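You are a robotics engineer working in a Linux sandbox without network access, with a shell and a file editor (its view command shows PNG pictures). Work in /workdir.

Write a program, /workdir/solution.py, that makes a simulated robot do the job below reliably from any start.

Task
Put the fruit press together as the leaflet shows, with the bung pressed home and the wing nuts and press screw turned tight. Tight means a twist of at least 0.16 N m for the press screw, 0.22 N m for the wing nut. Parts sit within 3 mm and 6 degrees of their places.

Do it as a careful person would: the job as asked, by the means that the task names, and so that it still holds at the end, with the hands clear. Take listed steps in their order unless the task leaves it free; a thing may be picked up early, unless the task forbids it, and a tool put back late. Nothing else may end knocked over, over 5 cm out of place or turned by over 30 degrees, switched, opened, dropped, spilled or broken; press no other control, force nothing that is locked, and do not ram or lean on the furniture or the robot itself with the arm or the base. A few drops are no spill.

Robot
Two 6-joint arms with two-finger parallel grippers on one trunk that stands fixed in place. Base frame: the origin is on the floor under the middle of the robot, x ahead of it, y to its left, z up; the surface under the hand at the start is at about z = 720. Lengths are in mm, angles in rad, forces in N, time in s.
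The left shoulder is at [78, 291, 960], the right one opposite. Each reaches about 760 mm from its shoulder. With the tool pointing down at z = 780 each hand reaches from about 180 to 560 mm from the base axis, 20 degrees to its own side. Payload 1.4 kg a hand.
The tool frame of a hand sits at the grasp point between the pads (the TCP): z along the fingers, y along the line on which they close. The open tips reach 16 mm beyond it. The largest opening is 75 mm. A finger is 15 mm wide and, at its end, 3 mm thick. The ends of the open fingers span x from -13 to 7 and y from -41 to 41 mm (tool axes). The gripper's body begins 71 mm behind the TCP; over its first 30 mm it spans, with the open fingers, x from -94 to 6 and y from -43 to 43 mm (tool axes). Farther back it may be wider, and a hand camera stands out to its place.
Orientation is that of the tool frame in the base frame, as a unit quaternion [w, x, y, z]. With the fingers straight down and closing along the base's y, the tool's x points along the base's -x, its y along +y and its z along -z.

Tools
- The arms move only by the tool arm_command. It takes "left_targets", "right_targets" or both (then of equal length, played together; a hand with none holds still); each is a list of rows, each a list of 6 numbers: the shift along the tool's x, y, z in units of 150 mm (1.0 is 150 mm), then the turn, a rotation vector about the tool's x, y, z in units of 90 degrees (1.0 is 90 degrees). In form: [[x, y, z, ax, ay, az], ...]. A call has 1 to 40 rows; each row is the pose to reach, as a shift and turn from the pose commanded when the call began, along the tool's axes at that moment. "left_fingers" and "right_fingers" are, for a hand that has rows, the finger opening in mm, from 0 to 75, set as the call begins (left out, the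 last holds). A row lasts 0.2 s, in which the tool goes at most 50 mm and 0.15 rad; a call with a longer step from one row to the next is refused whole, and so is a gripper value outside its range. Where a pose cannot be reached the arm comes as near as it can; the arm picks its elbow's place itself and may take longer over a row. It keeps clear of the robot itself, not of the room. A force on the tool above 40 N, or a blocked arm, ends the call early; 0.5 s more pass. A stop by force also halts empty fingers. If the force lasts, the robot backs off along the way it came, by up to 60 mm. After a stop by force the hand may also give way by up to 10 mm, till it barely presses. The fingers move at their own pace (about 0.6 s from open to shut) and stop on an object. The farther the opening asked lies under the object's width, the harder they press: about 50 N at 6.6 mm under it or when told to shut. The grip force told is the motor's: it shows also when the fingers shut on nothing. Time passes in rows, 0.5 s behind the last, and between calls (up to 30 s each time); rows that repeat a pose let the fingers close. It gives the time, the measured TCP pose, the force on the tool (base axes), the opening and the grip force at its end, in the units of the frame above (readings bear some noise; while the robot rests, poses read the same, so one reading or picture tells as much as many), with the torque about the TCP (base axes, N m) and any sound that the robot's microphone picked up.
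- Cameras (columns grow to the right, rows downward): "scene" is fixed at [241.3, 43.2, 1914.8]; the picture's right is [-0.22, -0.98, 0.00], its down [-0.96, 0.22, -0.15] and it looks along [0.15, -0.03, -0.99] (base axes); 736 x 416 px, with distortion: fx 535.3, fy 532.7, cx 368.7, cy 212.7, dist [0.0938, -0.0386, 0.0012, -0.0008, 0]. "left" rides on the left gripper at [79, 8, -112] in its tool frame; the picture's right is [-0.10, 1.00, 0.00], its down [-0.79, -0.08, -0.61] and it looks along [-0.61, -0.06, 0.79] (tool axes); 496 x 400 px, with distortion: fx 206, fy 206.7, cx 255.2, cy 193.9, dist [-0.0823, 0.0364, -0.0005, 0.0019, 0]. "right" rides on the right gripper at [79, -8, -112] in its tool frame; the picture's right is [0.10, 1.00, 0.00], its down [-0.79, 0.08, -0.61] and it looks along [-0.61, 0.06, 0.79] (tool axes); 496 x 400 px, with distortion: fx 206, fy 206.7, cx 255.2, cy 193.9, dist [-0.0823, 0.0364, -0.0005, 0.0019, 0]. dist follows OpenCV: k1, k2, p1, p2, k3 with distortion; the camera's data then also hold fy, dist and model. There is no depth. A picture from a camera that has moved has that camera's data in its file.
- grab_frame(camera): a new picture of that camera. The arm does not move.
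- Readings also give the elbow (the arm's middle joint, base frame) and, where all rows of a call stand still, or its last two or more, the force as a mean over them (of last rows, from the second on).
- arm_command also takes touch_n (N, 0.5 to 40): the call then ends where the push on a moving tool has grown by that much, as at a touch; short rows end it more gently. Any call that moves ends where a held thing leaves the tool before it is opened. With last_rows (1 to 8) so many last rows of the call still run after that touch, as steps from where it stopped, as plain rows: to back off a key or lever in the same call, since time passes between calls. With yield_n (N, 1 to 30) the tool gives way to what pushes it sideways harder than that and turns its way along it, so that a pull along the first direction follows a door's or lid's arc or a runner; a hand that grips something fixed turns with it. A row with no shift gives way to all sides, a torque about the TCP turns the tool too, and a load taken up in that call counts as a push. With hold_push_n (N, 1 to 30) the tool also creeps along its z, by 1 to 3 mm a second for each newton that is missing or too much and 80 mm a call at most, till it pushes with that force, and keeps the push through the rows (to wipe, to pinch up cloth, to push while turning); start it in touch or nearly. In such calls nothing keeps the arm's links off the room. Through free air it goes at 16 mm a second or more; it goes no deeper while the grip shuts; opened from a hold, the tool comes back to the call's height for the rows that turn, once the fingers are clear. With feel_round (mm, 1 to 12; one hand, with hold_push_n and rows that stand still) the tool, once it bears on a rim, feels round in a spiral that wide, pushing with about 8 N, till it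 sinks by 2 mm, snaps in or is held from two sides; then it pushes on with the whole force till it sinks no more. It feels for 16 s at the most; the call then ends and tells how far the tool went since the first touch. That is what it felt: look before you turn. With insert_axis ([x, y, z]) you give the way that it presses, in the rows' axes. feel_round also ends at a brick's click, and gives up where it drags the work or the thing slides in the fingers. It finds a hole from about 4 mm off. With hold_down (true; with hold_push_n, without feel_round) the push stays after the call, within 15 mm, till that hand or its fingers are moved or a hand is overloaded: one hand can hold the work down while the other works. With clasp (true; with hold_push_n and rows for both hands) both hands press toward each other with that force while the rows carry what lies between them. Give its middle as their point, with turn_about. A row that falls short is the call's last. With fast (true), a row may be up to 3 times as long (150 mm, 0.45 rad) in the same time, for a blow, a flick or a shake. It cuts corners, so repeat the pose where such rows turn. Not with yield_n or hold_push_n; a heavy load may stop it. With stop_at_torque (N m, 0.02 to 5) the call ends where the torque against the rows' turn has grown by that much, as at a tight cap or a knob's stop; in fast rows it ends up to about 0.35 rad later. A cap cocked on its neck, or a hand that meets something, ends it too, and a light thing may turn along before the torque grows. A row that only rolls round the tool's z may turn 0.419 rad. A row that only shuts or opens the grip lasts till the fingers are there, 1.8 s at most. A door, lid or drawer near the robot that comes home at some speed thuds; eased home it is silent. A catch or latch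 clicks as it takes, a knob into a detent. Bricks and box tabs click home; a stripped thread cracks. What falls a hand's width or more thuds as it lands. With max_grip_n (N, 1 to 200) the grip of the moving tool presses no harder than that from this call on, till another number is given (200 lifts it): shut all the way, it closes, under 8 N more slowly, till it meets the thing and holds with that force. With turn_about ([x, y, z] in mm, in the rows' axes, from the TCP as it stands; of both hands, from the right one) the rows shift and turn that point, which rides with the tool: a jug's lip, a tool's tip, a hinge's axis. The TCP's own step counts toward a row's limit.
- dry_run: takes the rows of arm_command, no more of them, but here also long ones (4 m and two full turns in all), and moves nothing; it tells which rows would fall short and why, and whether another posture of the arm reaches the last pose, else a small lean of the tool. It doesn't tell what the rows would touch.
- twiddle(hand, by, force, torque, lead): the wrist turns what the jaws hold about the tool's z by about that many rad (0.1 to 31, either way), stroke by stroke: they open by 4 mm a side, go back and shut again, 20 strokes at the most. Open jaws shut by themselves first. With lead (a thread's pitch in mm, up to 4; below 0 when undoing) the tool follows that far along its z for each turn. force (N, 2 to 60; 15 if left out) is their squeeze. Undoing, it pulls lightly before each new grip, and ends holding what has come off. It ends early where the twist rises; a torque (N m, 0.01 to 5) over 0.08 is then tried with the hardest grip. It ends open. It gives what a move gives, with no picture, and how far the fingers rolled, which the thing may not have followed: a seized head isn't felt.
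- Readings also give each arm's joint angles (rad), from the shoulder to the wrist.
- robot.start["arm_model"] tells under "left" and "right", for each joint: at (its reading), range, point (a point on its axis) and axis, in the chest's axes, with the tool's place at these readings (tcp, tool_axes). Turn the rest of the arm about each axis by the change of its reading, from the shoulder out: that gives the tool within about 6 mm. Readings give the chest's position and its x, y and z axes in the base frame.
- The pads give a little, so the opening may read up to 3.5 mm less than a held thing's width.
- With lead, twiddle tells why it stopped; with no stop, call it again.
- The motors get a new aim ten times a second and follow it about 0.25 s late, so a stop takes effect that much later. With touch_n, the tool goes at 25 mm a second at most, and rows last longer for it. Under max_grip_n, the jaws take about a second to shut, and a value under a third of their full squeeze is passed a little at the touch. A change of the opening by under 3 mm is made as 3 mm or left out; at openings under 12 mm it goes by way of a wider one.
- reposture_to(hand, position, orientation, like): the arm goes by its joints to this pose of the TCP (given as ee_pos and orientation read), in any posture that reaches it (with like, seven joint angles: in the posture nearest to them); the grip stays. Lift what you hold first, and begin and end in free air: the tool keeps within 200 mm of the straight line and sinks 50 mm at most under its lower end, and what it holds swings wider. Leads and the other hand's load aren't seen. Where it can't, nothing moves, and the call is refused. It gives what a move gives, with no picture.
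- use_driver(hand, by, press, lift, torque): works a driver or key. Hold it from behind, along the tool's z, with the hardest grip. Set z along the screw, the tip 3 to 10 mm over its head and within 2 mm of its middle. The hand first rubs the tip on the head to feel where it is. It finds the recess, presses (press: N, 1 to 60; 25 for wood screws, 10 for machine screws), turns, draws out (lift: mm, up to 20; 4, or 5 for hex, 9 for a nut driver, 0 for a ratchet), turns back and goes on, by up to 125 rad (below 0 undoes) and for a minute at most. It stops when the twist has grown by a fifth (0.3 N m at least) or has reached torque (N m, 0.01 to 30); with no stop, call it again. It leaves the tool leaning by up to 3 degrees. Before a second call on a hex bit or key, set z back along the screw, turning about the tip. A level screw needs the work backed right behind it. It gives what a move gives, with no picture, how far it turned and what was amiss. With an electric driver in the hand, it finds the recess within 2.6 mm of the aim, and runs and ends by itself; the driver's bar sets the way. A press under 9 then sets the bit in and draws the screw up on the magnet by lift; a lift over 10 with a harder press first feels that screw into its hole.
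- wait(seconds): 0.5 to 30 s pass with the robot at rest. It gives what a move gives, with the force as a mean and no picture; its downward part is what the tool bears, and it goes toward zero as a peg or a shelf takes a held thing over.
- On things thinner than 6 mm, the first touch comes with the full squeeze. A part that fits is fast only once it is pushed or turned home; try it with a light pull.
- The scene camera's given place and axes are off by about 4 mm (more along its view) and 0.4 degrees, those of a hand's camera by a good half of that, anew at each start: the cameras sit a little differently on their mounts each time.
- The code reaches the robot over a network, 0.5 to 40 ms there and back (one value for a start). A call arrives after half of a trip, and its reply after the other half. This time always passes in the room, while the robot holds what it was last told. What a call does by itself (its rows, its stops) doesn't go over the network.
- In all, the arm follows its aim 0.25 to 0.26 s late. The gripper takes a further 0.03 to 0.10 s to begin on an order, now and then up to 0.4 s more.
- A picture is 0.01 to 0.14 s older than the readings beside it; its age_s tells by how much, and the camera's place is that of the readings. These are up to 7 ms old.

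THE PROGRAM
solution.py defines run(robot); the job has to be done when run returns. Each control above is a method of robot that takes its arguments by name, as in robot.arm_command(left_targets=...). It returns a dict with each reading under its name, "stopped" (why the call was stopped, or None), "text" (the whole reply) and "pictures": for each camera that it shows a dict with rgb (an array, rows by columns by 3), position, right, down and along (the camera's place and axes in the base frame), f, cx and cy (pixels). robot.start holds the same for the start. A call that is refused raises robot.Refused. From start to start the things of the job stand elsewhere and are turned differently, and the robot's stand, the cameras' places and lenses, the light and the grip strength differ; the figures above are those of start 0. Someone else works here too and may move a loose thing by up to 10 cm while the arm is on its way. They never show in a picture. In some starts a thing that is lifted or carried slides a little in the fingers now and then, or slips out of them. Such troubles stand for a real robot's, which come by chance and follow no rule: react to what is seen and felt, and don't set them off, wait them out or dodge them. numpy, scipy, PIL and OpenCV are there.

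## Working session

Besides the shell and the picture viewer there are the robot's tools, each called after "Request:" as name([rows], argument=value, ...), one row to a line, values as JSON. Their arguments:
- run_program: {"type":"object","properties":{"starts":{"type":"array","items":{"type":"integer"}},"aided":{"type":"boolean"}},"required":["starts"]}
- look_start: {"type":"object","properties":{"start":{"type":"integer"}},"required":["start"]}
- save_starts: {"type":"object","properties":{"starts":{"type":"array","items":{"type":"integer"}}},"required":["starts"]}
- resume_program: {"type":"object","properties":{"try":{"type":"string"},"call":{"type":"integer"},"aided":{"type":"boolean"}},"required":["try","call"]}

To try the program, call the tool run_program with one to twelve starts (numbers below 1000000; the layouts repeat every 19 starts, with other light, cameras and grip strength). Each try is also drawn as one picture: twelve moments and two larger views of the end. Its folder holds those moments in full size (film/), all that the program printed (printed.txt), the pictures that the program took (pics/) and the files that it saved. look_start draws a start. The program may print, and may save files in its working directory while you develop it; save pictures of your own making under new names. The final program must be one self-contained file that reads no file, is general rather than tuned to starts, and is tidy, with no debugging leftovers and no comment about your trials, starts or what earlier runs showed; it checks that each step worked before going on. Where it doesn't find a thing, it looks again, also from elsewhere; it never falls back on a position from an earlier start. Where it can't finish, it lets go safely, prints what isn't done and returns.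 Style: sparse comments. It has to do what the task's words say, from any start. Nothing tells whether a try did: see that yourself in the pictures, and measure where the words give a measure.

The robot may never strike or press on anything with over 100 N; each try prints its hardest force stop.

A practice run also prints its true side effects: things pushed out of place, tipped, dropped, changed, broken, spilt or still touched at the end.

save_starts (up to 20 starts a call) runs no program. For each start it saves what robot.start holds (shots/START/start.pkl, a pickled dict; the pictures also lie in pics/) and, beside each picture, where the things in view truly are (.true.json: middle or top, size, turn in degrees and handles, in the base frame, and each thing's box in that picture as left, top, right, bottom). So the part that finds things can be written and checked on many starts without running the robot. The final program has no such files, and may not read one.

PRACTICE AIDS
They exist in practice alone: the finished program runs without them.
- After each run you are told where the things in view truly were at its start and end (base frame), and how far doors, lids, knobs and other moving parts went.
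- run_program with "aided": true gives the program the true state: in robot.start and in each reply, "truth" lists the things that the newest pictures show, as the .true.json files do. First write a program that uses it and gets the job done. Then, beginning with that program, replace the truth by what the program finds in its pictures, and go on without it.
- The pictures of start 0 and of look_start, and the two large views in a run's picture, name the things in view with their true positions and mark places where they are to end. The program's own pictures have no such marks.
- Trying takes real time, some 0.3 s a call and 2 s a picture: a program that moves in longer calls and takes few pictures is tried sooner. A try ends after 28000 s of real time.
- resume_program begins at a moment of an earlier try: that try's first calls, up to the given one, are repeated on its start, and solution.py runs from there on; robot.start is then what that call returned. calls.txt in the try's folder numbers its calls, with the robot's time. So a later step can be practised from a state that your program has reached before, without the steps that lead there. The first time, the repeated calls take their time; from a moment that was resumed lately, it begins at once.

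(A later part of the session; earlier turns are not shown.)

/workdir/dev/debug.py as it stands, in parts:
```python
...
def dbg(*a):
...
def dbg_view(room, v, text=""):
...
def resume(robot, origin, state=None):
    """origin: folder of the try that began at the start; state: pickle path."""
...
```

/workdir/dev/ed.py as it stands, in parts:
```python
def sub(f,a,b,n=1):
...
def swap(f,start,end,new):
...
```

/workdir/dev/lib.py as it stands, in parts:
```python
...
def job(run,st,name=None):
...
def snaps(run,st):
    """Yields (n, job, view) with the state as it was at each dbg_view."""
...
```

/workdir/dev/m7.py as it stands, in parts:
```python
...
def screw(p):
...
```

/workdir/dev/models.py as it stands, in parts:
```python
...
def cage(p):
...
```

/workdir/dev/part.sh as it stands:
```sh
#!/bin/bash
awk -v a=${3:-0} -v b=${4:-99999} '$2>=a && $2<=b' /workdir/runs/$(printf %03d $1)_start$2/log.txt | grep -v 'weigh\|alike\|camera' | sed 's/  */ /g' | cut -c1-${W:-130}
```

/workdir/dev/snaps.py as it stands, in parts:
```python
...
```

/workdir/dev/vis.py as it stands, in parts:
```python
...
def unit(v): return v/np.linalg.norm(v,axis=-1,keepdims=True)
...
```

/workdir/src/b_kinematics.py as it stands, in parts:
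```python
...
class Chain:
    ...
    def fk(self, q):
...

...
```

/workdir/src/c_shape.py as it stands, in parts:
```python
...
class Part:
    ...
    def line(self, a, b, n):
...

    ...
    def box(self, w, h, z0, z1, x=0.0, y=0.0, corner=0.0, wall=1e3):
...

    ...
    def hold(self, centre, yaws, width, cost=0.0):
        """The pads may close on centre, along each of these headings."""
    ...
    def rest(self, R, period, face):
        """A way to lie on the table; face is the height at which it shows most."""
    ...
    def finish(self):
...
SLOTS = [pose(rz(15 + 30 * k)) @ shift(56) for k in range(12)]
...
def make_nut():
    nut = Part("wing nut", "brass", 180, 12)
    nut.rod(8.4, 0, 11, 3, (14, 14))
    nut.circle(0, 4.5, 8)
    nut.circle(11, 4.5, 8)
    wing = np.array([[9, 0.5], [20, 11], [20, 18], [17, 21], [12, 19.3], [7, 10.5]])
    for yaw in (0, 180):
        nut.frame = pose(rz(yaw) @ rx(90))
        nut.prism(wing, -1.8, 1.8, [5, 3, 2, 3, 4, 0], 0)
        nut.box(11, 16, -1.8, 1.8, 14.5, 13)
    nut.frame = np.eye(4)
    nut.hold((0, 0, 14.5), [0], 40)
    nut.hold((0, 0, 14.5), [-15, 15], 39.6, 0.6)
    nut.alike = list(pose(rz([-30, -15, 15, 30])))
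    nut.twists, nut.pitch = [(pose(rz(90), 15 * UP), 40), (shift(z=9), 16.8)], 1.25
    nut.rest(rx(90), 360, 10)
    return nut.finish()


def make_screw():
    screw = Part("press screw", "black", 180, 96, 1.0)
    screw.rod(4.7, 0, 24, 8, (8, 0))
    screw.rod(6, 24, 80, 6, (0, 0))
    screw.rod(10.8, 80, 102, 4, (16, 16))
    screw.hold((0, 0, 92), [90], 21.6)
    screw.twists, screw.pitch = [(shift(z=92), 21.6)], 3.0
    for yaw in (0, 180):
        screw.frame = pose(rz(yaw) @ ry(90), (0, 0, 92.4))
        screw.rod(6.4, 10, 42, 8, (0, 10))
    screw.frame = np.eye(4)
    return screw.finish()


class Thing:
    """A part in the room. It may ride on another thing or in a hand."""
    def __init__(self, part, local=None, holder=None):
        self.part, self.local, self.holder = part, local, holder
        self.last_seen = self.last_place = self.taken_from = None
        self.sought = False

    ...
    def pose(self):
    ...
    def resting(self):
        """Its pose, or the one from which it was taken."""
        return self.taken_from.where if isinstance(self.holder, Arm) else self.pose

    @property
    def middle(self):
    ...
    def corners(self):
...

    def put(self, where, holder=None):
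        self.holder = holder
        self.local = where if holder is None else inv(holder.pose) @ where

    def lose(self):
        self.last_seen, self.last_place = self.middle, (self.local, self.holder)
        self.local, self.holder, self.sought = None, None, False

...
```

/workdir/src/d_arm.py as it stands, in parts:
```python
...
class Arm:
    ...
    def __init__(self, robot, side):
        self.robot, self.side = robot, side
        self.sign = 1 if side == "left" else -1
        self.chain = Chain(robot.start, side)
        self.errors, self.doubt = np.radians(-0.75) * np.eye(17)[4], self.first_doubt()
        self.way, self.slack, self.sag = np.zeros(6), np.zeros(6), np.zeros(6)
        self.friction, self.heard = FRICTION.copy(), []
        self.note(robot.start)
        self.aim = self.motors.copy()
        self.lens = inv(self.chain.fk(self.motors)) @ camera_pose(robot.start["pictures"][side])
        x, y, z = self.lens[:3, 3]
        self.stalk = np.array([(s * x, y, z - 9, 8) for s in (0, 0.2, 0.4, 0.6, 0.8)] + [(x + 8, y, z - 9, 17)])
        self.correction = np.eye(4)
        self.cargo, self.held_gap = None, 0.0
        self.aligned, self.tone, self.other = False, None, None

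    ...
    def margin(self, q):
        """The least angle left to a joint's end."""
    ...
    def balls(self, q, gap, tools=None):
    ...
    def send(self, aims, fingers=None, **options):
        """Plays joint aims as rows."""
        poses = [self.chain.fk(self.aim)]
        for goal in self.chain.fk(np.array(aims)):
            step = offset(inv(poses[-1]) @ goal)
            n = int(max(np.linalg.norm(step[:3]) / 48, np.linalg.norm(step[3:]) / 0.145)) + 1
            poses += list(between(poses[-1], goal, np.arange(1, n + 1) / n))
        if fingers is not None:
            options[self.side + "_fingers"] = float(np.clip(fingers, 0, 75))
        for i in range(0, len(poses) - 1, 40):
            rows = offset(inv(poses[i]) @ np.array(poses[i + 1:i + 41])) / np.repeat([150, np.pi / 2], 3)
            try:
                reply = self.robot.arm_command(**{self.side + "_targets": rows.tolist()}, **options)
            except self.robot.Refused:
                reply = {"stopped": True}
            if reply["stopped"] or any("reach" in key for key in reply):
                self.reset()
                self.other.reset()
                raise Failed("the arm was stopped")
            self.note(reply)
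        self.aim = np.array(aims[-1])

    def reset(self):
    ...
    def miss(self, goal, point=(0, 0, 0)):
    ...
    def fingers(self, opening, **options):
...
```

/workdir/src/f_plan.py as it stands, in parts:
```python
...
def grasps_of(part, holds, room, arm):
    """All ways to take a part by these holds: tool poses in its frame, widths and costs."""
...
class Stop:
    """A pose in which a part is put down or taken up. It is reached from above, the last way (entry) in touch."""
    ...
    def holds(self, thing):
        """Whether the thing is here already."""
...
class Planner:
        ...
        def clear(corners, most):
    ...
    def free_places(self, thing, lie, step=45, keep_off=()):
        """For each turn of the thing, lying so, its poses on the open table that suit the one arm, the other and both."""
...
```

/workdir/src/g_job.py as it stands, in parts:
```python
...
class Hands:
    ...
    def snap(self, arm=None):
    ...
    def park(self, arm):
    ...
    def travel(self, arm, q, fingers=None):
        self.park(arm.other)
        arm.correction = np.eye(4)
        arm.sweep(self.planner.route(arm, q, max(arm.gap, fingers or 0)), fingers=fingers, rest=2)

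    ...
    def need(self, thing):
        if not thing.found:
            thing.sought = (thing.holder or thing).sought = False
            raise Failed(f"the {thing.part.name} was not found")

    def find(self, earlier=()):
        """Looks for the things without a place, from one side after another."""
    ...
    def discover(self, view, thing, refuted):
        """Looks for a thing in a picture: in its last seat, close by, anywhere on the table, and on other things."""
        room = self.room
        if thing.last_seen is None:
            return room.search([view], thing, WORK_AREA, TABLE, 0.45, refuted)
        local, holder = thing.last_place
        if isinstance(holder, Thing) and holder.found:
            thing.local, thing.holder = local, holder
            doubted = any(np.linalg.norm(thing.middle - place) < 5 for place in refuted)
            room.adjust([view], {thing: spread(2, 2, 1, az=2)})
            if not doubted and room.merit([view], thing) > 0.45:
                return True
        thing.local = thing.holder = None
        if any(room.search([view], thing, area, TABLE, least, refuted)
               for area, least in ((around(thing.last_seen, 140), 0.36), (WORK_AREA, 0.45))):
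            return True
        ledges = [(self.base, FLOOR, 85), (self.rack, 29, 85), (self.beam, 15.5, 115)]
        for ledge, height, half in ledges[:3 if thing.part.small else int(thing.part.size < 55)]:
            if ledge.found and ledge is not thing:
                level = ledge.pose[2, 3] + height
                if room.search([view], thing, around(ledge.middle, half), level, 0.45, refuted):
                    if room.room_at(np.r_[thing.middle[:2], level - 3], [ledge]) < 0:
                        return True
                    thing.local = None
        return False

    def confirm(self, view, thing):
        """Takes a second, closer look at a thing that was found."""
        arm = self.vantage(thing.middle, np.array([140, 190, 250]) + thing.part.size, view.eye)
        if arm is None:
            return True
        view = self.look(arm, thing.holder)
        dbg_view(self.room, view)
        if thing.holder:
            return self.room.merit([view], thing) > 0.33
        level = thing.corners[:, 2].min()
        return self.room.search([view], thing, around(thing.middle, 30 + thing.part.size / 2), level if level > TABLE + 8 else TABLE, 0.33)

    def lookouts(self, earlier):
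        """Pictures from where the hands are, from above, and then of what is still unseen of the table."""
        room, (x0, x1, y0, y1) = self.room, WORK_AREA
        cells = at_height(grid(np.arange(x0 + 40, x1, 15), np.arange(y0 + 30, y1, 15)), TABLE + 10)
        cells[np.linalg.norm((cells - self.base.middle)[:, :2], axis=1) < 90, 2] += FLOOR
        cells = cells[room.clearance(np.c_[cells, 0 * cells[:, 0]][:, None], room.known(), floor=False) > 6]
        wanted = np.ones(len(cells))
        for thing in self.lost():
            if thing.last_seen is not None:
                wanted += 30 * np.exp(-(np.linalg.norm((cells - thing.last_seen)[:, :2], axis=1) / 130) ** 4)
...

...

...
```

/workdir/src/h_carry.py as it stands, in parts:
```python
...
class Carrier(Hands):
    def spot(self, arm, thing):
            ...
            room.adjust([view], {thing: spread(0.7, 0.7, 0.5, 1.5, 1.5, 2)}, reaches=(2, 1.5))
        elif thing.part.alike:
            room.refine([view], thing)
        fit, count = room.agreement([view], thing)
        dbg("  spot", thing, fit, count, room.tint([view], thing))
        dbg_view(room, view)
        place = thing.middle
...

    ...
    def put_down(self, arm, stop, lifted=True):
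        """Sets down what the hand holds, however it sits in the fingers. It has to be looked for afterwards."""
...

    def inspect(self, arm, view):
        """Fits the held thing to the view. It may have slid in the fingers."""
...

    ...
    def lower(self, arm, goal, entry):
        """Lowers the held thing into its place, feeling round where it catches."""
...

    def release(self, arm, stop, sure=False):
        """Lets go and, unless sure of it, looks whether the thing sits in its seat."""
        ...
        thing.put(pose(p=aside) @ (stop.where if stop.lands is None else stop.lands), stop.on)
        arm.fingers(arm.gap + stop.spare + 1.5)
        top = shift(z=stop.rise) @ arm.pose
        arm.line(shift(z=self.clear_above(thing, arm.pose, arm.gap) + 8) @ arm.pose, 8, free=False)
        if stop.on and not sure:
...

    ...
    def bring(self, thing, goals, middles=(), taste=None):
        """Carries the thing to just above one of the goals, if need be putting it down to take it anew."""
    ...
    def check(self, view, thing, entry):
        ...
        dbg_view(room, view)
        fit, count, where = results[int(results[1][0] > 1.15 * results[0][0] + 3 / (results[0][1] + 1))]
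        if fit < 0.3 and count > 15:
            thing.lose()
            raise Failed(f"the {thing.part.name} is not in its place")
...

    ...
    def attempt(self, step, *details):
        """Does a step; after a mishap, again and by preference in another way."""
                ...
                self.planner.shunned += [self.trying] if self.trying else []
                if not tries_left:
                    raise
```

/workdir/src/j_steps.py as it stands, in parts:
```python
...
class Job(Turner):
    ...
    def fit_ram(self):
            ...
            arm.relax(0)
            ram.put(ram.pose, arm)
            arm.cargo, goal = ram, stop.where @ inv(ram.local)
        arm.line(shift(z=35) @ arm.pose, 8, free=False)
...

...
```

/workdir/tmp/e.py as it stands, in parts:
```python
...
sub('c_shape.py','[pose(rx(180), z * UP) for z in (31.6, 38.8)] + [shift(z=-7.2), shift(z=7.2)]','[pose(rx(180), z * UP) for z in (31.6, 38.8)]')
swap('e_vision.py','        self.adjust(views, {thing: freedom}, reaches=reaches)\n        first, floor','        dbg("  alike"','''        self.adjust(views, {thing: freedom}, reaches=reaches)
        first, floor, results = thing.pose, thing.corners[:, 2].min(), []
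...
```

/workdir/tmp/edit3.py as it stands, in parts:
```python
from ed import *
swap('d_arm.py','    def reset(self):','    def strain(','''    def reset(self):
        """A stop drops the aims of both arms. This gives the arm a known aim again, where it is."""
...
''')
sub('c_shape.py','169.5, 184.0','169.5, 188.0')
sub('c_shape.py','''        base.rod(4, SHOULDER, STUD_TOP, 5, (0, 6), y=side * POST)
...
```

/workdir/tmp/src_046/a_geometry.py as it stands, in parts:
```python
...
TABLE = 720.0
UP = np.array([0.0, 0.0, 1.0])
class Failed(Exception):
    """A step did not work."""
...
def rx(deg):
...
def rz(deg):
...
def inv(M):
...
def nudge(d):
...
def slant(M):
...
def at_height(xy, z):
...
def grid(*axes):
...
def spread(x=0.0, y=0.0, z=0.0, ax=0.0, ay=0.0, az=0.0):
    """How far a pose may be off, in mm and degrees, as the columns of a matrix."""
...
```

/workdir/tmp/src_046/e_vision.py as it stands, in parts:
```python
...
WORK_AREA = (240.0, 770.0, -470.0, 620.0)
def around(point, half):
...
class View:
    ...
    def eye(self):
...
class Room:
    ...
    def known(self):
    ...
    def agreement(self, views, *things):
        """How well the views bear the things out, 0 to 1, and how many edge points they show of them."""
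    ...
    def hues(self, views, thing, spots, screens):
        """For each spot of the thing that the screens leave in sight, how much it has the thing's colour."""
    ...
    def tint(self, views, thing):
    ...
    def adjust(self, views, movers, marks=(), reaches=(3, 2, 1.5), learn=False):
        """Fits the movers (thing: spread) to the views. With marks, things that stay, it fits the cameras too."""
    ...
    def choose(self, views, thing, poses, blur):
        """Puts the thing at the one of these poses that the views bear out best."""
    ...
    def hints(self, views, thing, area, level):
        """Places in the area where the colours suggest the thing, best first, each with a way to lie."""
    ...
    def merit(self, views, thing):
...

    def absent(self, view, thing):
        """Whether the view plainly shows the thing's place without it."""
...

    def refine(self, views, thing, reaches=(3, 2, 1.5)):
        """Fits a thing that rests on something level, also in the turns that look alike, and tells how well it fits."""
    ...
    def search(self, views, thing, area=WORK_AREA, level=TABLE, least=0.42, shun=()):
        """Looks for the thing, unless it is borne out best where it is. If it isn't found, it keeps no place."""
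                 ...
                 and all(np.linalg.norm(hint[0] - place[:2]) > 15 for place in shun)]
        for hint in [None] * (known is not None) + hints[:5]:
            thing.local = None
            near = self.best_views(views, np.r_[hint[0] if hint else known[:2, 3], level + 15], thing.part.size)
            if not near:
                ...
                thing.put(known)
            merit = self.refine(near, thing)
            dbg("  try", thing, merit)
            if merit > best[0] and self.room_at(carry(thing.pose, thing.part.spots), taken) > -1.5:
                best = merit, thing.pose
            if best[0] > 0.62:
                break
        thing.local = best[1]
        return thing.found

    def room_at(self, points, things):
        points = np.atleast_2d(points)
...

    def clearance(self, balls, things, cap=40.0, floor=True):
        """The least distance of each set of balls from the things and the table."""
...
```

View /workdir/tmp/a.png

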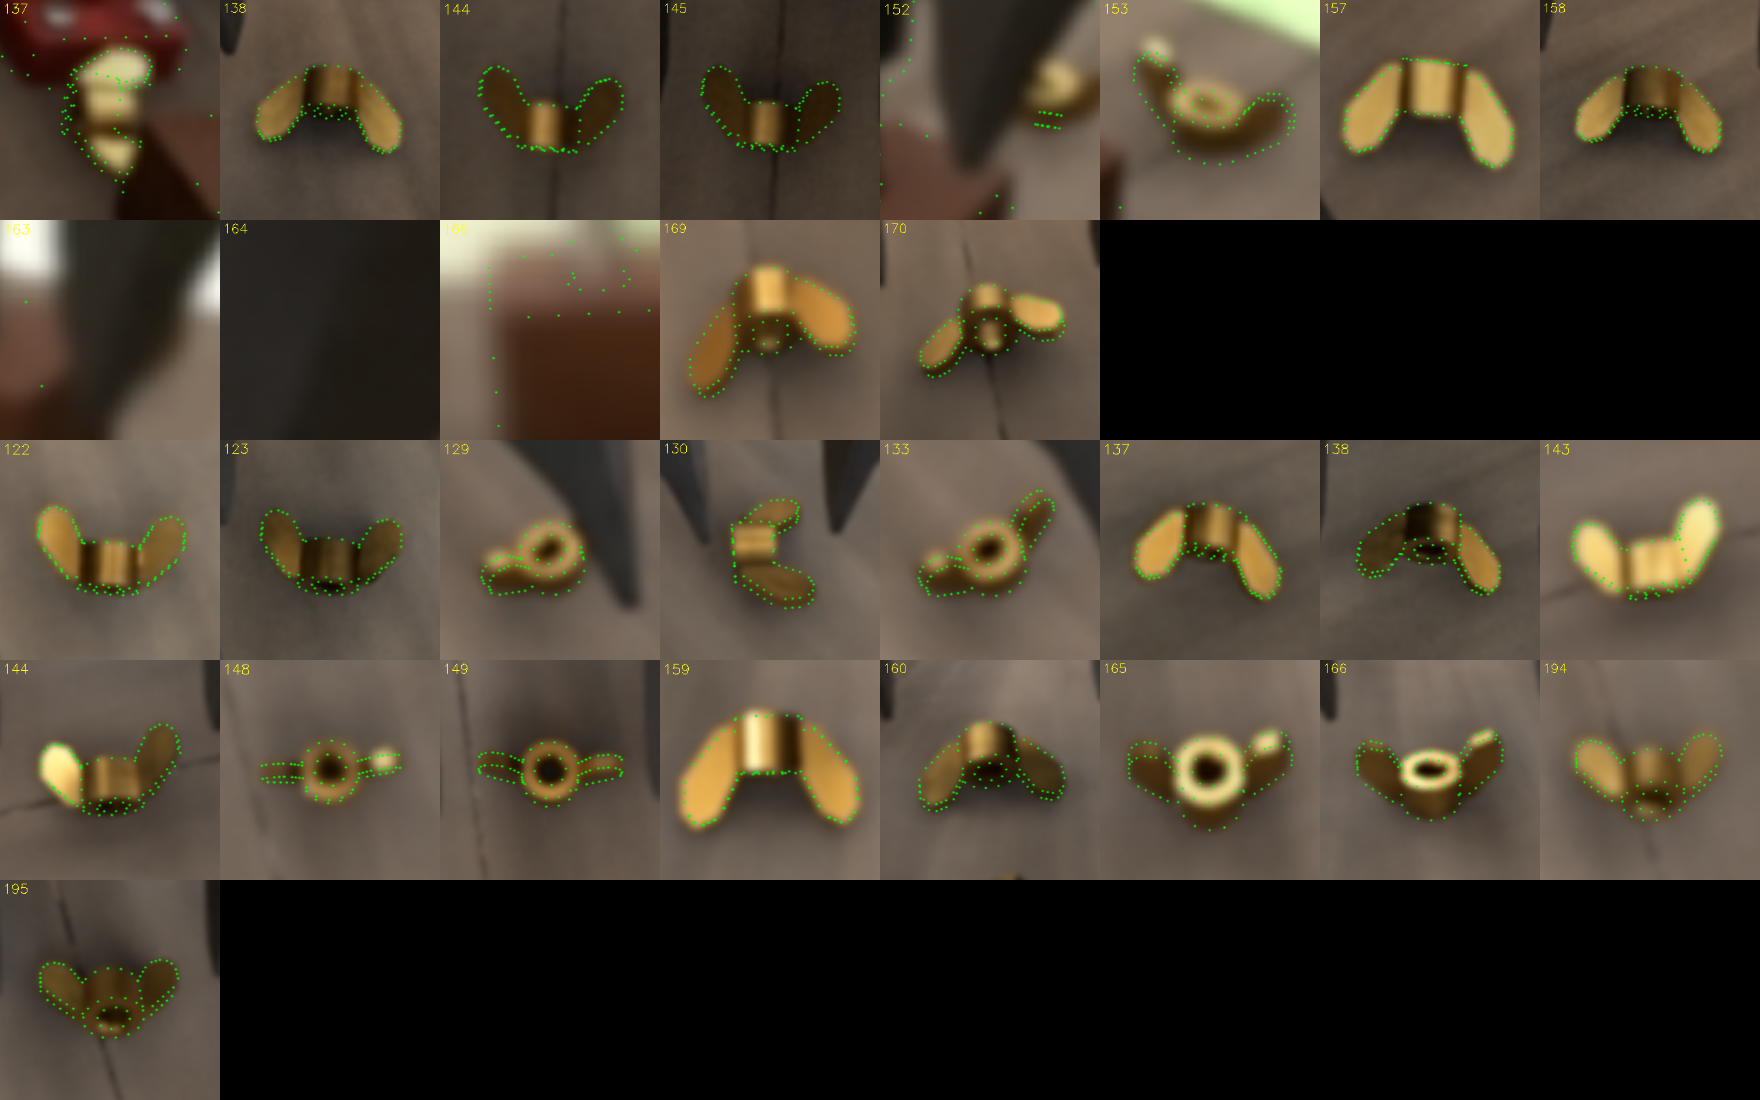

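```bash
cd /workdir; grep 'SAVE 15\|SAVE 20\|SAVE 5 \|SAVE 6 ' runs/048_start*/log.txt; grep -h -A12 'plan wing nut.*width \(2[0-9]\|3[0-8]\)' runs/04[468]_start*/log.txt | grep 'plan\|gap' | sed 's/.*width/ w/; s/ to .*//; s/.* gap/gap/' | tr '\n' ' ' | cut -c1-1500; cat build.sh; cat dev/ed.py; tail -3 runs/048_start1/calls.txt; sed -n 1,3p runs/048_start1/calls.txt | cut -c1-200
```

```text
runs/048_start0/log.txt:206/43 367 SAVE 5 staves
runs/048_start0/log.txt:233/48 416 SAVE 6 staves
runs/048_start0/log.txt:576/116 930 SAVE 15 press ram
runs/048_start0/log.txt:1255/221 2084 SAVE 20 wing nuts
runs/048_start1/log.txt:221/53 372 SAVE 5 staves
runs/048_start1/log.txt:243/58 407 SAVE 6 staves
runs/048_start1/log.txt:547/121 887 SAVE 15 press ram
runs/048_start1/log.txt:1288/236 2105 SAVE 20 wing nuts
runs/048_start2/log.txt:221/47 399 SAVE 5 staves
runs/048_start2/log.txt:244/52 437 SAVE 6 staves
runs/048_start2/log.txt:512/106 856 SAVE 15 press ram
runs/048_start2/log.txt:1000/170 1681 SAVE 20 wing nuts
runs/048_start3/log.txt:206/43 365 SAVE 5 staves
runs/048_start3/log.txt:232/48 410 SAVE 6 staves
runs/048_start3/log.txt:530/107 866 SAVE 15 press ram
runs/048_start3/log.txt:1022/174 1698 SAVE 20 wing nuts
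runs/048_start4/log.txt:218/47 377 SAVE 5 staves
runs/048_start4/log.txt:242/52 415 SAVE 6 staves
runs/048_start6/log.txt:200/47 344 SAVE 5 staves
runs/048_start6/log.txt:223/52 381 SAVE 6 staves
runs/048_start6/log.txt:630/140 1013 SAVE 15 press ram
runs/048_start6/log.txt:1125/205 1823 SAVE 20 wing nuts
 w 36.90 gap 14.60 36.90 [-1.31  4.85  0.57]  w 22.03 gap 15.60 22.03 [0.72 0.03 2.46]  w 28.56 gap 15.30 28.56 [1.57 0.86 3.33]  w 21.79 gap 17.40 21.79 [0.95 1.19 2.82]  w 22.15 gap 12.30 22.15 [ 1.1  -2.98  4.72]  w 32.70 gap 12.80 32.70 [-0.46 -0.11  2.85]  w 34.58 gap 30.80 34.58 [-2.42 -0.75  1.79]  w 38.92 gap 18.80 38.92 [2.73 1.93 6.77]  w 23.26 gap 11.70 23.26 [-3.61 -0.45  1.77]  w 21.35 gap 0.00 21.35 [-0.42  1.94  2.94]  w 39.47  w 21.32  w 25.76 gap 15.40 25.76 [-2.52 -2.75  4.62]  w 26.77 gap 10.90 26.77 [10.69 -3.52  2.66]  w 24.63 gap 15.40 24.63 [-0.12 -0.54  3.42]  w 21.40 gap 13.20 21.40 [ 0.74  0.38 -0.35]  w 22.30 gap 13.40 22.30 [ 1.45 -0.33  0.23]  w 21.24 gap 15.40 21.24 [-1.7  -0.52  1.13] 
#!/bin/bash
# ./build.sh final | ./build.sh EXPERIMENT
cd /workdir
if [ "$1" = final ]; then cat src/*.py | grep -v '^ *dbg' > solution.py; else cat src/*.py dev/debug.py exp/$1.py > solution.py; fi
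python3 -m py_compile solution.py && wc -l solution.py
def sub(f,a,b,n=1):
    s=open('/workdir/src/'+f).read(); assert s.count(a)>=1,(f,a); open('/workdir/src/'+f,'w').write(s.replace(a,b,n))
def swap(f,start,end,new):
    s=open('/workdir/src/'+f).read(); a=s.index(start); b=s.index(end,a+1) if end else len(s); open('/workdir/src/'+f,'w').write(s[:a]+new+s[b:])
1478 2370.1 s arm_command
1479 2370.1 s grab_frame
1480 2374.4 s arm_command
1 2.5 s arm_command
2 3.8 s arm_command
3 3.8 s grab_frame
```

```bash
cd /workdir/dev; (python3 snaps.py 48 4 420 >/dev/null; echo done4) & cat > t53.py <<'E'
from lib import *
# presence evidence for seated and absent staves
rows={True:[],False:[]}
collar=at_height(grid([-4.,0,4],[-8.,-3,3,8]),73.5)
for run,st in ((48,0),(48,1),(48,4)):
  for n,h,v in snaps(run,st):
    room=h.room
    if h.cage.holder is not h.base or v.mount.side=='scene' or np.linalg.norm(v.eye-h.cage.middle)>330 or h.ram.holder is h.base or any(a.cargo for a in h.arms): continue
    if st==4 and n>58: break
    spare=Thing(h.staves[0].part); room.things.append(spare)
    for slot in SLOTS:
        seat=h.cage.pose@slot; there=[s for s in h.staves if s.holder is h.cage and np.linalg.norm((s.pose-seat)[:2,3])<5]
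        t=there[0] if there else spare
        if not there: spare.put(seat,h.cage)
        fit,c=room.agreement([v],t)
        if c>15:
            hu=room.hues([v],t,collar,[o for o in room.known() if o is not t])
            rows[bool(there)].append((fit,room.tint([v],t),hu.mean() if len(hu)>3 else np.nan,st,n))
        spare.local=spare.holder=None
    room.things.pop()
for k,r in rows.items():
    r=np.array(r); print(k,len(r),np.isnan(r[:,2]).mean()); print(np.nanpercentile(r[:,:3],[0,2,10,50,90,98,100],axis=0).T)
r=np.array(rows[True]); print(r[r[:,2]<.2][:12]); print(r[r[:,0]<.3][:12])
r=np.array(rows[False]); print(r[r[:,2]>.2][:12])
E
wait; python3 t53.py; W=150 ./part.sh 48 4 415 470 | grep 'PLACED\|FAIL\|FIND'
```

```text
done4
True 195 0.06666666666666667
[[0.22 0.28 0.38 0.58 0.73 0.79 0.81]
 [0.09 0.15 0.22 0.5  0.69 0.77 0.81]
 [0.01 0.02 0.12 0.69 0.93 0.96 0.98]]
False 198 0.04040404040404041
[[0.   0.   0.01 0.09 0.22 0.28 0.33]
 [0.   0.   0.   0.   0.1  0.29 0.42]
 [0.   0.   0.   0.   0.   0.03 0.12]]
[[  0.34   0.33   0.01   0.    59.  ]
 [  0.55   0.32   0.05   0.    64.  ]
 [  0.42   0.15   0.08   0.    75.  ]
 [  0.71   0.41   0.05   0.    75.  ]
 [  0.35   0.15   0.13   0.    75.  ]
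 [  0.56   0.36   0.02   0.    80.  ]
 [  0.59   0.47   0.09   0.    85.  ]
 [  0.29   0.34   0.06   0.    85.  ]
 [  0.41   0.42   0.02   0.    90.  ]
 [  0.57   0.35   0.01   0.    95.  ]
 [  0.55   0.26   0.13   0.    95.  ]
 [  0.44   0.41   0.11   0.   100.  ]]
[[  0.22   0.22    nan   0.    54.  ]
 [  0.22   0.38    nan   0.    75.  ]
 [  0.28   0.5    0.63   0.    80.  ]
 [  0.29   0.34   0.06   0.    85.  ]
 [  0.3    0.51   0.71   0.    90.  ]
 [  0.28   0.52   0.75   1.    63.  ]
 [  0.23   0.61    nan   1.   103.  ]
 [  0.23   0.2    0.11   4.    58.  ]]
[]
271/58 461 PLACED stave[509.4 65.5 746.3 yaw -105.3 slant 0.2] [-0.21 -0.04 -0.17 -0.18 -0.16 -0.33] 0.26 29
271/58 461 PLACED stave[509.4 65.4 794.3 yaw -105.0 slant 0.1] [-0.08 -0.03 47.82 0.1 0.1 -0.01] 0.24 24
271/58 461 FAILED the stave is not in its place
272/59 461 FIND stave[?]
273/60 461 FIND stave[?]
274/61 461 FIND stave[?]
```

```bash
cd /workdir
cat > tmp/edit5.py <<'E'
from ed import *
# parts
sub('c_shape.py','''    nut.rest(rx(90), 360, 10)
''','''    nut.rest(rx(125), 360, 9)
    nut.rest(rx(90), 360, 10)
''')
sub('c_shape.py','''    screw.frame = np.eye(4)
    return screw.finish()''','''    screw.frame, screw.rests = np.eye(4), []
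    screw.rest(rx(86), 360, 12)
    return screw.finish()''')
sub('c_shape.py','''    screw.hold((0, 0, 92), [90], 21.6)
''','''    screw.hold((0, 0, 92), [90], 21.6)
    screw.hold((0, 0, 62), [0], 12, 2.0)
''')
sub('c_shape.py','self.last_seen = self.last_place = self.taken_from = None','self.last_seen = self.last_place = None')
sub('c_shape.py','''        return self.taken_from.where if isinstance(self.holder, Arm) else self.pose
''','''        return Thing(self.part, *self.last_place).pose if isinstance(self.holder, Arm) else self.pose
''')
sub('c_shape.py','''    def put(self, where, holder=None):
        self.holder = holder
''','''    def leave(self):
        if not isinstance(self.holder, Arm):
            self.last_place = self.local, self.holder

    def put(self, where, holder=None):
        self.leave()
        self.holder = holder
''')
sub('c_shape.py','''        self.last_seen, self.last_place = self.middle, (self.local, self.holder)
        self.local, self.holder, self.sought = None, None, False''','''        self.leave()
        self.last_seen, self.local, self.holder, self.sought = self.middle, None, None, False''')
E
grep -n 'taken_from\|last_place' src/*.py
```

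```text
src/c_shape.py:302:        self.last_seen = self.last_place = self.taken_from = None
src/c_shape.py:316:        return self.taken_from.where if isinstance(self.holder, Arm) else self.pose
src/c_shape.py:331:        self.last_seen, self.last_place = self.middle, (self.local, self.holder)
src/g_job.py:214:        local, holder = thing.last_place
src/h_carry.py:66:        thing.taken_from, arm.held_gap = Stop(thing.pose), arm.gap
src/h_carry.py:214:                self.put_down(arm, arm.cargo.taken_from)
src/h_carry.py:279:                self.put_down(arm, arm.cargo.taken_from)
src/j_steps.py:167:                        self.put_down(arm, arm.cargo.taken_from)
```

```bash
cd /workdir; cat > tmp/edit5.py <<'E'
from ed import *
# parts
sub('c_shape.py','''    nut.rest(rx(90), 360, 10)
''','''    nut.rest(rx(125), 360, 9)
    nut.rest(rx(90), 360, 10)
''')
sub('c_shape.py','''    screw.frame = np.eye(4)
    return screw.finish()''','''    screw.frame, screw.rests = np.eye(4), []
    screw.rest(rx(86), 360, 12)
    return screw.finish()''')
sub('c_shape.py','''    screw.hold((0, 0, 92), [90], 21.6)
''','''    screw.hold((0, 0, 92), [90], 21.6)
    screw.hold((0, 0, 62), [0], 12, 3.0)
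''')
sub('c_shape.py','self.last_seen = self.last_place = self.taken_from = None','self.last_seen = self.last_place = None')
sub('c_shape.py','''        return self.taken_from.where if isinstance(self.holder, Arm) else self.pose
''','''        return Thing(self.part, *self.last_place).pose if isinstance(self.holder, Arm) else self.pose
''')
sub('c_shape.py','''    def lose(self):
        self.last_seen, self.last_place = self.middle, (self.local, self.holder)
        self.local, self.holder, self.sought = None, None, False''','''    def hand_to(self, holder, local):
        if not isinstance(self.holder, Arm):
            self.last_place = self.local, self.holder
        self.local, self.holder = local, holder

    def lose(self):
        self.last_seen, self.sought = self.middle, False
        self.hand_to(None, None)''')
# arm
sub('d_arm.py','self.cargo, self.held_gap = None, 0.0','self.cargo, self.held_gap, self.held_at = None, 0.0, None')
sub('d_arm.py','''        poses = [self.chain.fk(self.aim)]
        for goal in self.chain.fk(np.array(aims)):''','''        poses, aims = [self.chain.fk(self.aim)], np.clip(aims, *(self.chain.limits + [0.01, -0.01]).T)
        for goal in self.chain.fk(aims):''')
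sub('d_arm.py','        self.aim = np.array(aims[-1])\n','        self.aim = aims[-1]\n')
# vision
sub('e_vision.py','''    def absent(self, view, thing):''','''    def evidence(self, view, thing):
        """How well edges and colour bear the thing out; None where the view shows too little of it."""
        fit, count = self.agreement([view], thing)
        return fit + min(self.tint([view], thing), 0.2) if count > 15 else None

    def absent(self, view, thing):''')
sub('e_vision.py','''        for hint in [None] * (known is not None) + hints[:5]:
            thing.local = None
''','''        for hint in [None] * (known is not None) + hints[:3 + 2 * len(thing.part.rests)]:
            if best[0] > 0.62 and (len(thing.part.rests) == 1 or np.linalg.norm(hint[0] - best[1][:2, 3]) > 25):
                continue
            thing.local = None
''')
sub('e_vision.py','''            merit = self.refine(near, thing)
''','''            merit = self.refine(near, thing) + 0.03 * (hint is None)
''')
sub('e_vision.py','''            if best[0] > 0.62:
                break
''','')
sub('e_vision.py','''    def room_at(self, points, things):''','''    def reconsider(self, view, thing, least):
        """Looks for a loose thing anew, in all its ways to lie, where it is taken to be."""
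        level, place = thing.corners[:, 2].min(), thing.local
        if not self.search([view], thing, around(thing.middle, 30 + thing.part.size / 2), level if level > TABLE + 8 else TABLE, least):
            thing.local = place
            return False
        return True

    def room_at(self, points, things):''')
# job
sub('g_job.py','''            room.adjust([view], {thing: spread(2, 2, 1, az=2)})
            if not doubted and room.merit([view], thing) > 0.45:
''','''            if thing.part.pitch:
                room.choose([view], thing, thing.pose @ pose(rz(np.arange(0, 180, 5))), 1.0)
            room.adjust([view], {thing: spread(2, 2, 1, az=2)})
            if not doubted and (room.evidence(view, thing) or 0) > 0.55:
''')
swap('g_job.py','''            return self.room.merit([view], thing) > 0.33''','''    def lookouts''','''            return (self.room.evidence(view, thing) or 1) > 0.4
        return self.room.reconsider(view, thing, 0.33)

''')
sub('g_job.py','''        if arm is None:
            return True
''','''        if arm is None:
            return thing.middle[0] > WORK_AREA[0]
''')
sub('g_job.py','''        self.park(arm.other)
        arm.correction''','''        if arm.margin(q) < -0.05:
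            raise Failed("the place is out of reach")
        self.park(arm.other)
        arm.correction''')
# carrying
sub('h_carry.py','''        elif thing.part.alike:
''','''        elif len(thing.part.rests) > 1 and thing.part.small:
            room.reconsider(view, thing, 0.25)
        elif thing.part.alike:
''')
sub('h_carry.py','''        thing.taken_from, arm.held_gap = Stop(thing.pose), arm.gap
        thing.holder, thing.local, arm.cargo = arm, nudge(error) @ inv(grasp), thing
''','''        thing.hand_to(arm, nudge(error) @ inv(grasp))
        arm.cargo, arm.held_gap, arm.held_at = thing, arm.gap, arm.pose
''')
sub('h_carry.py','''    def inspect(self, arm, view):''','''    def put_aside(self, arm):
        """Sets down what the hand holds, in the open if it can, else where it was taken."""
        thing = arm.cargo
        taken = arm.held_at @ thing.local
        plan = self.planner.plan(thing, [Stop(place) for place in self.planner.free_places(thing, taken)])
        self.put_down(arm, plan[-1] if plan else Stop(taken))

    def inspect(self, arm, view):''')
sub('h_carry.py','self.put_down(arm, arm.cargo.taken_from)','self.put_aside(arm)',2)
sub('j_steps.py','self.put_down(arm, arm.cargo.taken_from)','self.put_aside(arm)')
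sub('j_steps.py','''            ram.put(ram.pose, arm)
''','''            ram.hand_to(arm, inv(arm.pose) @ ram.pose)
''')
sub('h_carry.py','''            fit, count = room.agreement([view], thing)
            results.append((fit, count, thing.pose))
''','''            results.append((*room.agreement([view], thing), room.evidence(view, thing), thing.pose))
''')
sub('h_carry.py','''        fit, count, where = results[''','''        _, _, evidence, where = results[''')
sub('h_carry.py','''        if fit < 0.3 and count > 15:
''','''        if (evidence or 1) < 0.4:
''')
sub('h_carry.py','''                if not tries_left:
                    raise''','''                for thing in self.room.things:
                    thing.sought = False
                if not tries_left:
                    raise''')
sub('g_job.py','''            thing.sought = (thing.holder or thing).sought = False
''','')
E
PYTHONPATH=dev python3 tmp/edit5.py; grep -n "evidence" src/*.py
```

```text
src/e_vision.py:361:    def evidence(self, view, thing):
src/g_job.py:222:            if not doubted and (room.evidence(view, thing) or 0) > 0.55:
src/g_job.py:246:            return (self.room.evidence(view, thing) or 1) > 0.4
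src/h_carry.py:261:            results.append((*room.agreement([view], thing), room.evidence(view, thing), thing.pose))
src/h_carry.py:265:        _, _, evidence, where = results[int(results[1][0] > 1.15 * results[0][0] + 3 / (results[0][1] + 1))]
src/h_carry.py:266:        if (evidence or 1) < 0.4:
```

```bash
cd /workdir; cat > tmp/edit6.py <<'E'
from ed import *
sub('e_vision.py','''    def evidence(self, view, thing):
        """How well edges and colour bear the thing out; None where the view shows too little of it."""''','''    def evidence(self, view, thing, unseen=1.0):
        """How well edges and colour bear the thing out, if the view shows enough of it."""''')
sub('e_vision.py','if count > 15 else None','if count > 15 else unseen')
sub('g_job.py','(room.evidence(view, thing) or 0)','room.evidence(view, thing, 0)')
sub('g_job.py','(self.room.evidence(view, thing) or 1)','self.room.evidence(view, thing)')
sub('h_carry.py','(evidence or 1)','evidence')
sub('c_shape.py','nut.box(11, 16, -1.8, 1.8, 14.5, 13)','nut.box(9, 16, -1.8, 1.8, 15.5, 13)')
sub('c_shape.py','''    nut.frame = np.eye(4)
    nut.hold((0, 0, 14.5), [0], 40)
    nut.hold((0, 0, 14.5), [-15, 15], 39.6, 0.6)
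''','''        nut.hold((0, 5.5, 5), [90], 11)
    nut.frame = np.eye(4)
    nut.hold((0, 0, 14.5), [0], 40)
''')
sub('h_carry.py','''    def release(self, arm, stop, sure=False):''','''    def back_out(self, arm, thing):
        """Draws the open fingers out from under the thing, if they are there."""
        hand, back = arm.balls(arm.q, arm.gap)[:-13], -unit(arm.pose[:3, 2] * [1, 1, 0])
        lifts = np.outer(np.arange(0, 40, 3), [0, 0, 1, 0])[:, None]
        for distance in range(0, 60, 3):
            room = self.room.clearance(hand + lifts + np.r_[distance * back, 0], [thing], floor=False).min()
            if room > (7 if distance else -2.5):
                break
        if distance:
            dbg("  back out", distance)
            arm.line(pose(p=distance * back) @ arm.pose, 6, free=False)

    def release(self, arm, stop, sure=False):''')
sub('h_carry.py','''        arm.fingers(arm.gap + stop.spare + 1.5)
''','''        arm.fingers(arm.gap + stop.spare + 1.5)
        self.back_out(arm, thing)
''')
E
PYTHONPATH=dev python3 tmp/edit6.py
cat > exp/e11.py <<'E'

def peek(h, arm, tag):
    v = h.snap(arm); dbg_view(h.room, v, tag)
def run(robot):
    h = resume(robot, ORIGIN, ORIGIN + '/s15.pkl'); P = h.planner; part = h.nuts[0].part
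    hub, tips = part.holds[:2], part.holds[2:]; rng = np.random.default_rng(1)
    def use(holds): part.holds = holds; P.grasps.clear()
    def stand(nut):
        use(hub); h.need(nut)
        goals = [Stop(place @ pose(rx(lean), 8.4 * np.sin(np.radians(abs(lean))) * UP), lands=place, spare=4.5)
                 for place in P.free_places(nut, np.eye(4)) for lean in (-30, 30)]
        arm, stop, goal = h.bring(nut, goals)
        h.lower(arm, goal, 0); dbg('  down', arm.miss(goal, arm.foot)); peek(h, arm, 'down')
        back = h.back_out
        def spy(a, t): peek(h, a, 'open'); back(a, t); peek(h, a, 'out')
        h.back_out = spy
        try: h.release(arm, stop)
        finally: del h.back_out
        nut.lose(); h.find(); dbg('RESULT', nut)
    def lay(nut):
        use(tips); h.need(nut)
        if slant(nut.pose) > 10: return
        goals = [Stop(p, spare=12) for p in P.free_places(nut, pose(rx(rng.choice([70, 90, 90]))), 60)]
        h.place(nut, goals); nut.lose(); h.find(); dbg('LAID', nut)
    for i in range(10):
        nut = h.nuts[i % 2]
        try:
            h.attempt(lay, nut); h.attempt(stand, nut)
        except Failed as e: dbg('GAVE UP', e)
ORIGIN = '048_start1'
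E
./build.sh e11; cd dev; cat > t54.py <<'E'
from lib import *
h=job(48,1,'s15'); P=h.planner; part=h.nuts[0].part
G=grasps_of(part,part.holds[:2],h.room,h.left); print(len(G[0]),np.unique(G[2],return_counts=True)); print(np.unique(np.round(np.degrees(np.arctan2(G[0][:,0,2],np.abs(G[0][:,1,2]))))))
part.holds=part.holds[:2]
for nut in h.nuts:
    goals = [Stop(place @ pose(rx(lean), 8.4 * np.sin(np.radians(abs(lean))) * UP), lands=place, spare=4.5) for place in P.free_places(nut, np.eye(4)) for lean in (-30, 30)]
    dbg(nut); r=P.plan(nut,goals); print(r and (r[0],r[2].round(2)))
E
python3 t54.py
```

```text
2658 solution.py
64 (array([0.15, 0.5 ]), array([ 4, 60]))
[-60. -55. -50. -45. -40. -35. -30. -25. -20. -15. -10.  -5.  -0.   5.  10.  15.  20.  25.  30.  35.  40.  45.  50.  55.  60.]
547/121 887 wing nut[293.8 -225.9 729.0 yaw 151.6 slant 90.0]
547/121 887 plan wing nut 3.42 carries 1 right tilts (hd -28 tilt 7) (hd -0 tilt 5) width 11 to [400.0 290.0 724.2 yaw 180.0 slant 30.0]
(np.float64(3.4169916078136686), array([[ 1.  , -0.  , -0.09,  1.  ],
       [-0.09, -0.  , -1.  , 16.46],
       [-0.  ,  1.  , -0.  ,  5.5 ],
       [ 0.  ,  0.  ,  0.  ,  1.  ]]))
547/121 887 wing nut[334.7 -346.8 728.8 yaw 21.2 slant 90.0]
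None
```

Request:
resume_program(try="048_start1", call=547)

```text
start 1: the program ran to its end; ended at 1629 s after 395 calls; force stops 0; side effects: none; picture: runs/049_start1/film.png
truly, at the start (base frame, mm): strainer disc middle [347.0, 308.0, 730.0], turned 49.0 degrees; basket cage middle [499.0, 201.0, 756.0], turned -90.0 degrees; stave middle [496.0, -232.0, 773.0], turned 0.0 degrees; stave middle [496.0, -274.0, 773.0], turned 0.0 degrees; stave middle [496.0, -316.0, 773.0], turned 0.0 degrees; stave middle [496.0, -358.0, 773.0], turned 0.0 degrees; stave middle [540.0, -232.0, 773.0], turned 0.0 degrees; stave middle [540.0, -274.0, 773.0], turned 0.0 degrees; stave middle [540.0, -316.0, 773.0], turned 0.0 degrees; stave middle [540.0, -358.0, 773.0], turned 0.0 degrees; stave middle [584.0, -232.0, 773.0], turned 0.0 degrees; stave middle [584.0, -274.0, 773.0], turned 0.0 degrees; stave middle [584.0, -316.0, 773.0], turned 0.0 degrees; stave middle [584.0, -358.0, 773.0], turned 0.0 degrees; press ram middle [335.0, 114.0, 764.0], turned -90.0 degrees; cross beam middle [409.0, -171.0, 733.0], turned -65.0 degrees
truly, at the end (base frame, mm): strainer disc middle [495.0, -40.0, 756.0], turned 53.0 degrees; basket cage middle [495.0, -40.0, 782.0], turned -90.0 degrees; stave middle [480.0, -94.0, 795.0], turned -105.0 degrees; stave middle [441.0, -25.0, 795.0], turned -15.0 degrees; stave middle [481.0, 14.0, 795.0], turned -75.0 degrees; stave middle [510.0, 14.0, 795.0], turned 75.0 degrees; stave middle [549.0, -54.0, 795.0], turned -15.0 degrees; stave middle [534.0, -80.0, 795.0], turned -45.0 degrees; stave middle [455.0, -1.0, 795.0], turned -45.0 degrees; stave middle [509.0, -94.0, 795.0], turned -75.0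 degrees; stave middle [535.0, 0.0, 795.0], turned 45.0 degrees; stave middle [456.0, -79.0, 795.0], turned 45.0 degrees; stave middle [441.0, -54.0, 795.0], turned 15.0 degrees; stave middle [549.0, -25.0, 795.0], turned 15.0 degrees; press ram middle [494.0, -40.0, 810.0], turned -90.0 degrees; cross beam middle [409.0, -171.0, 733.0], turned -65.0 degrees
```

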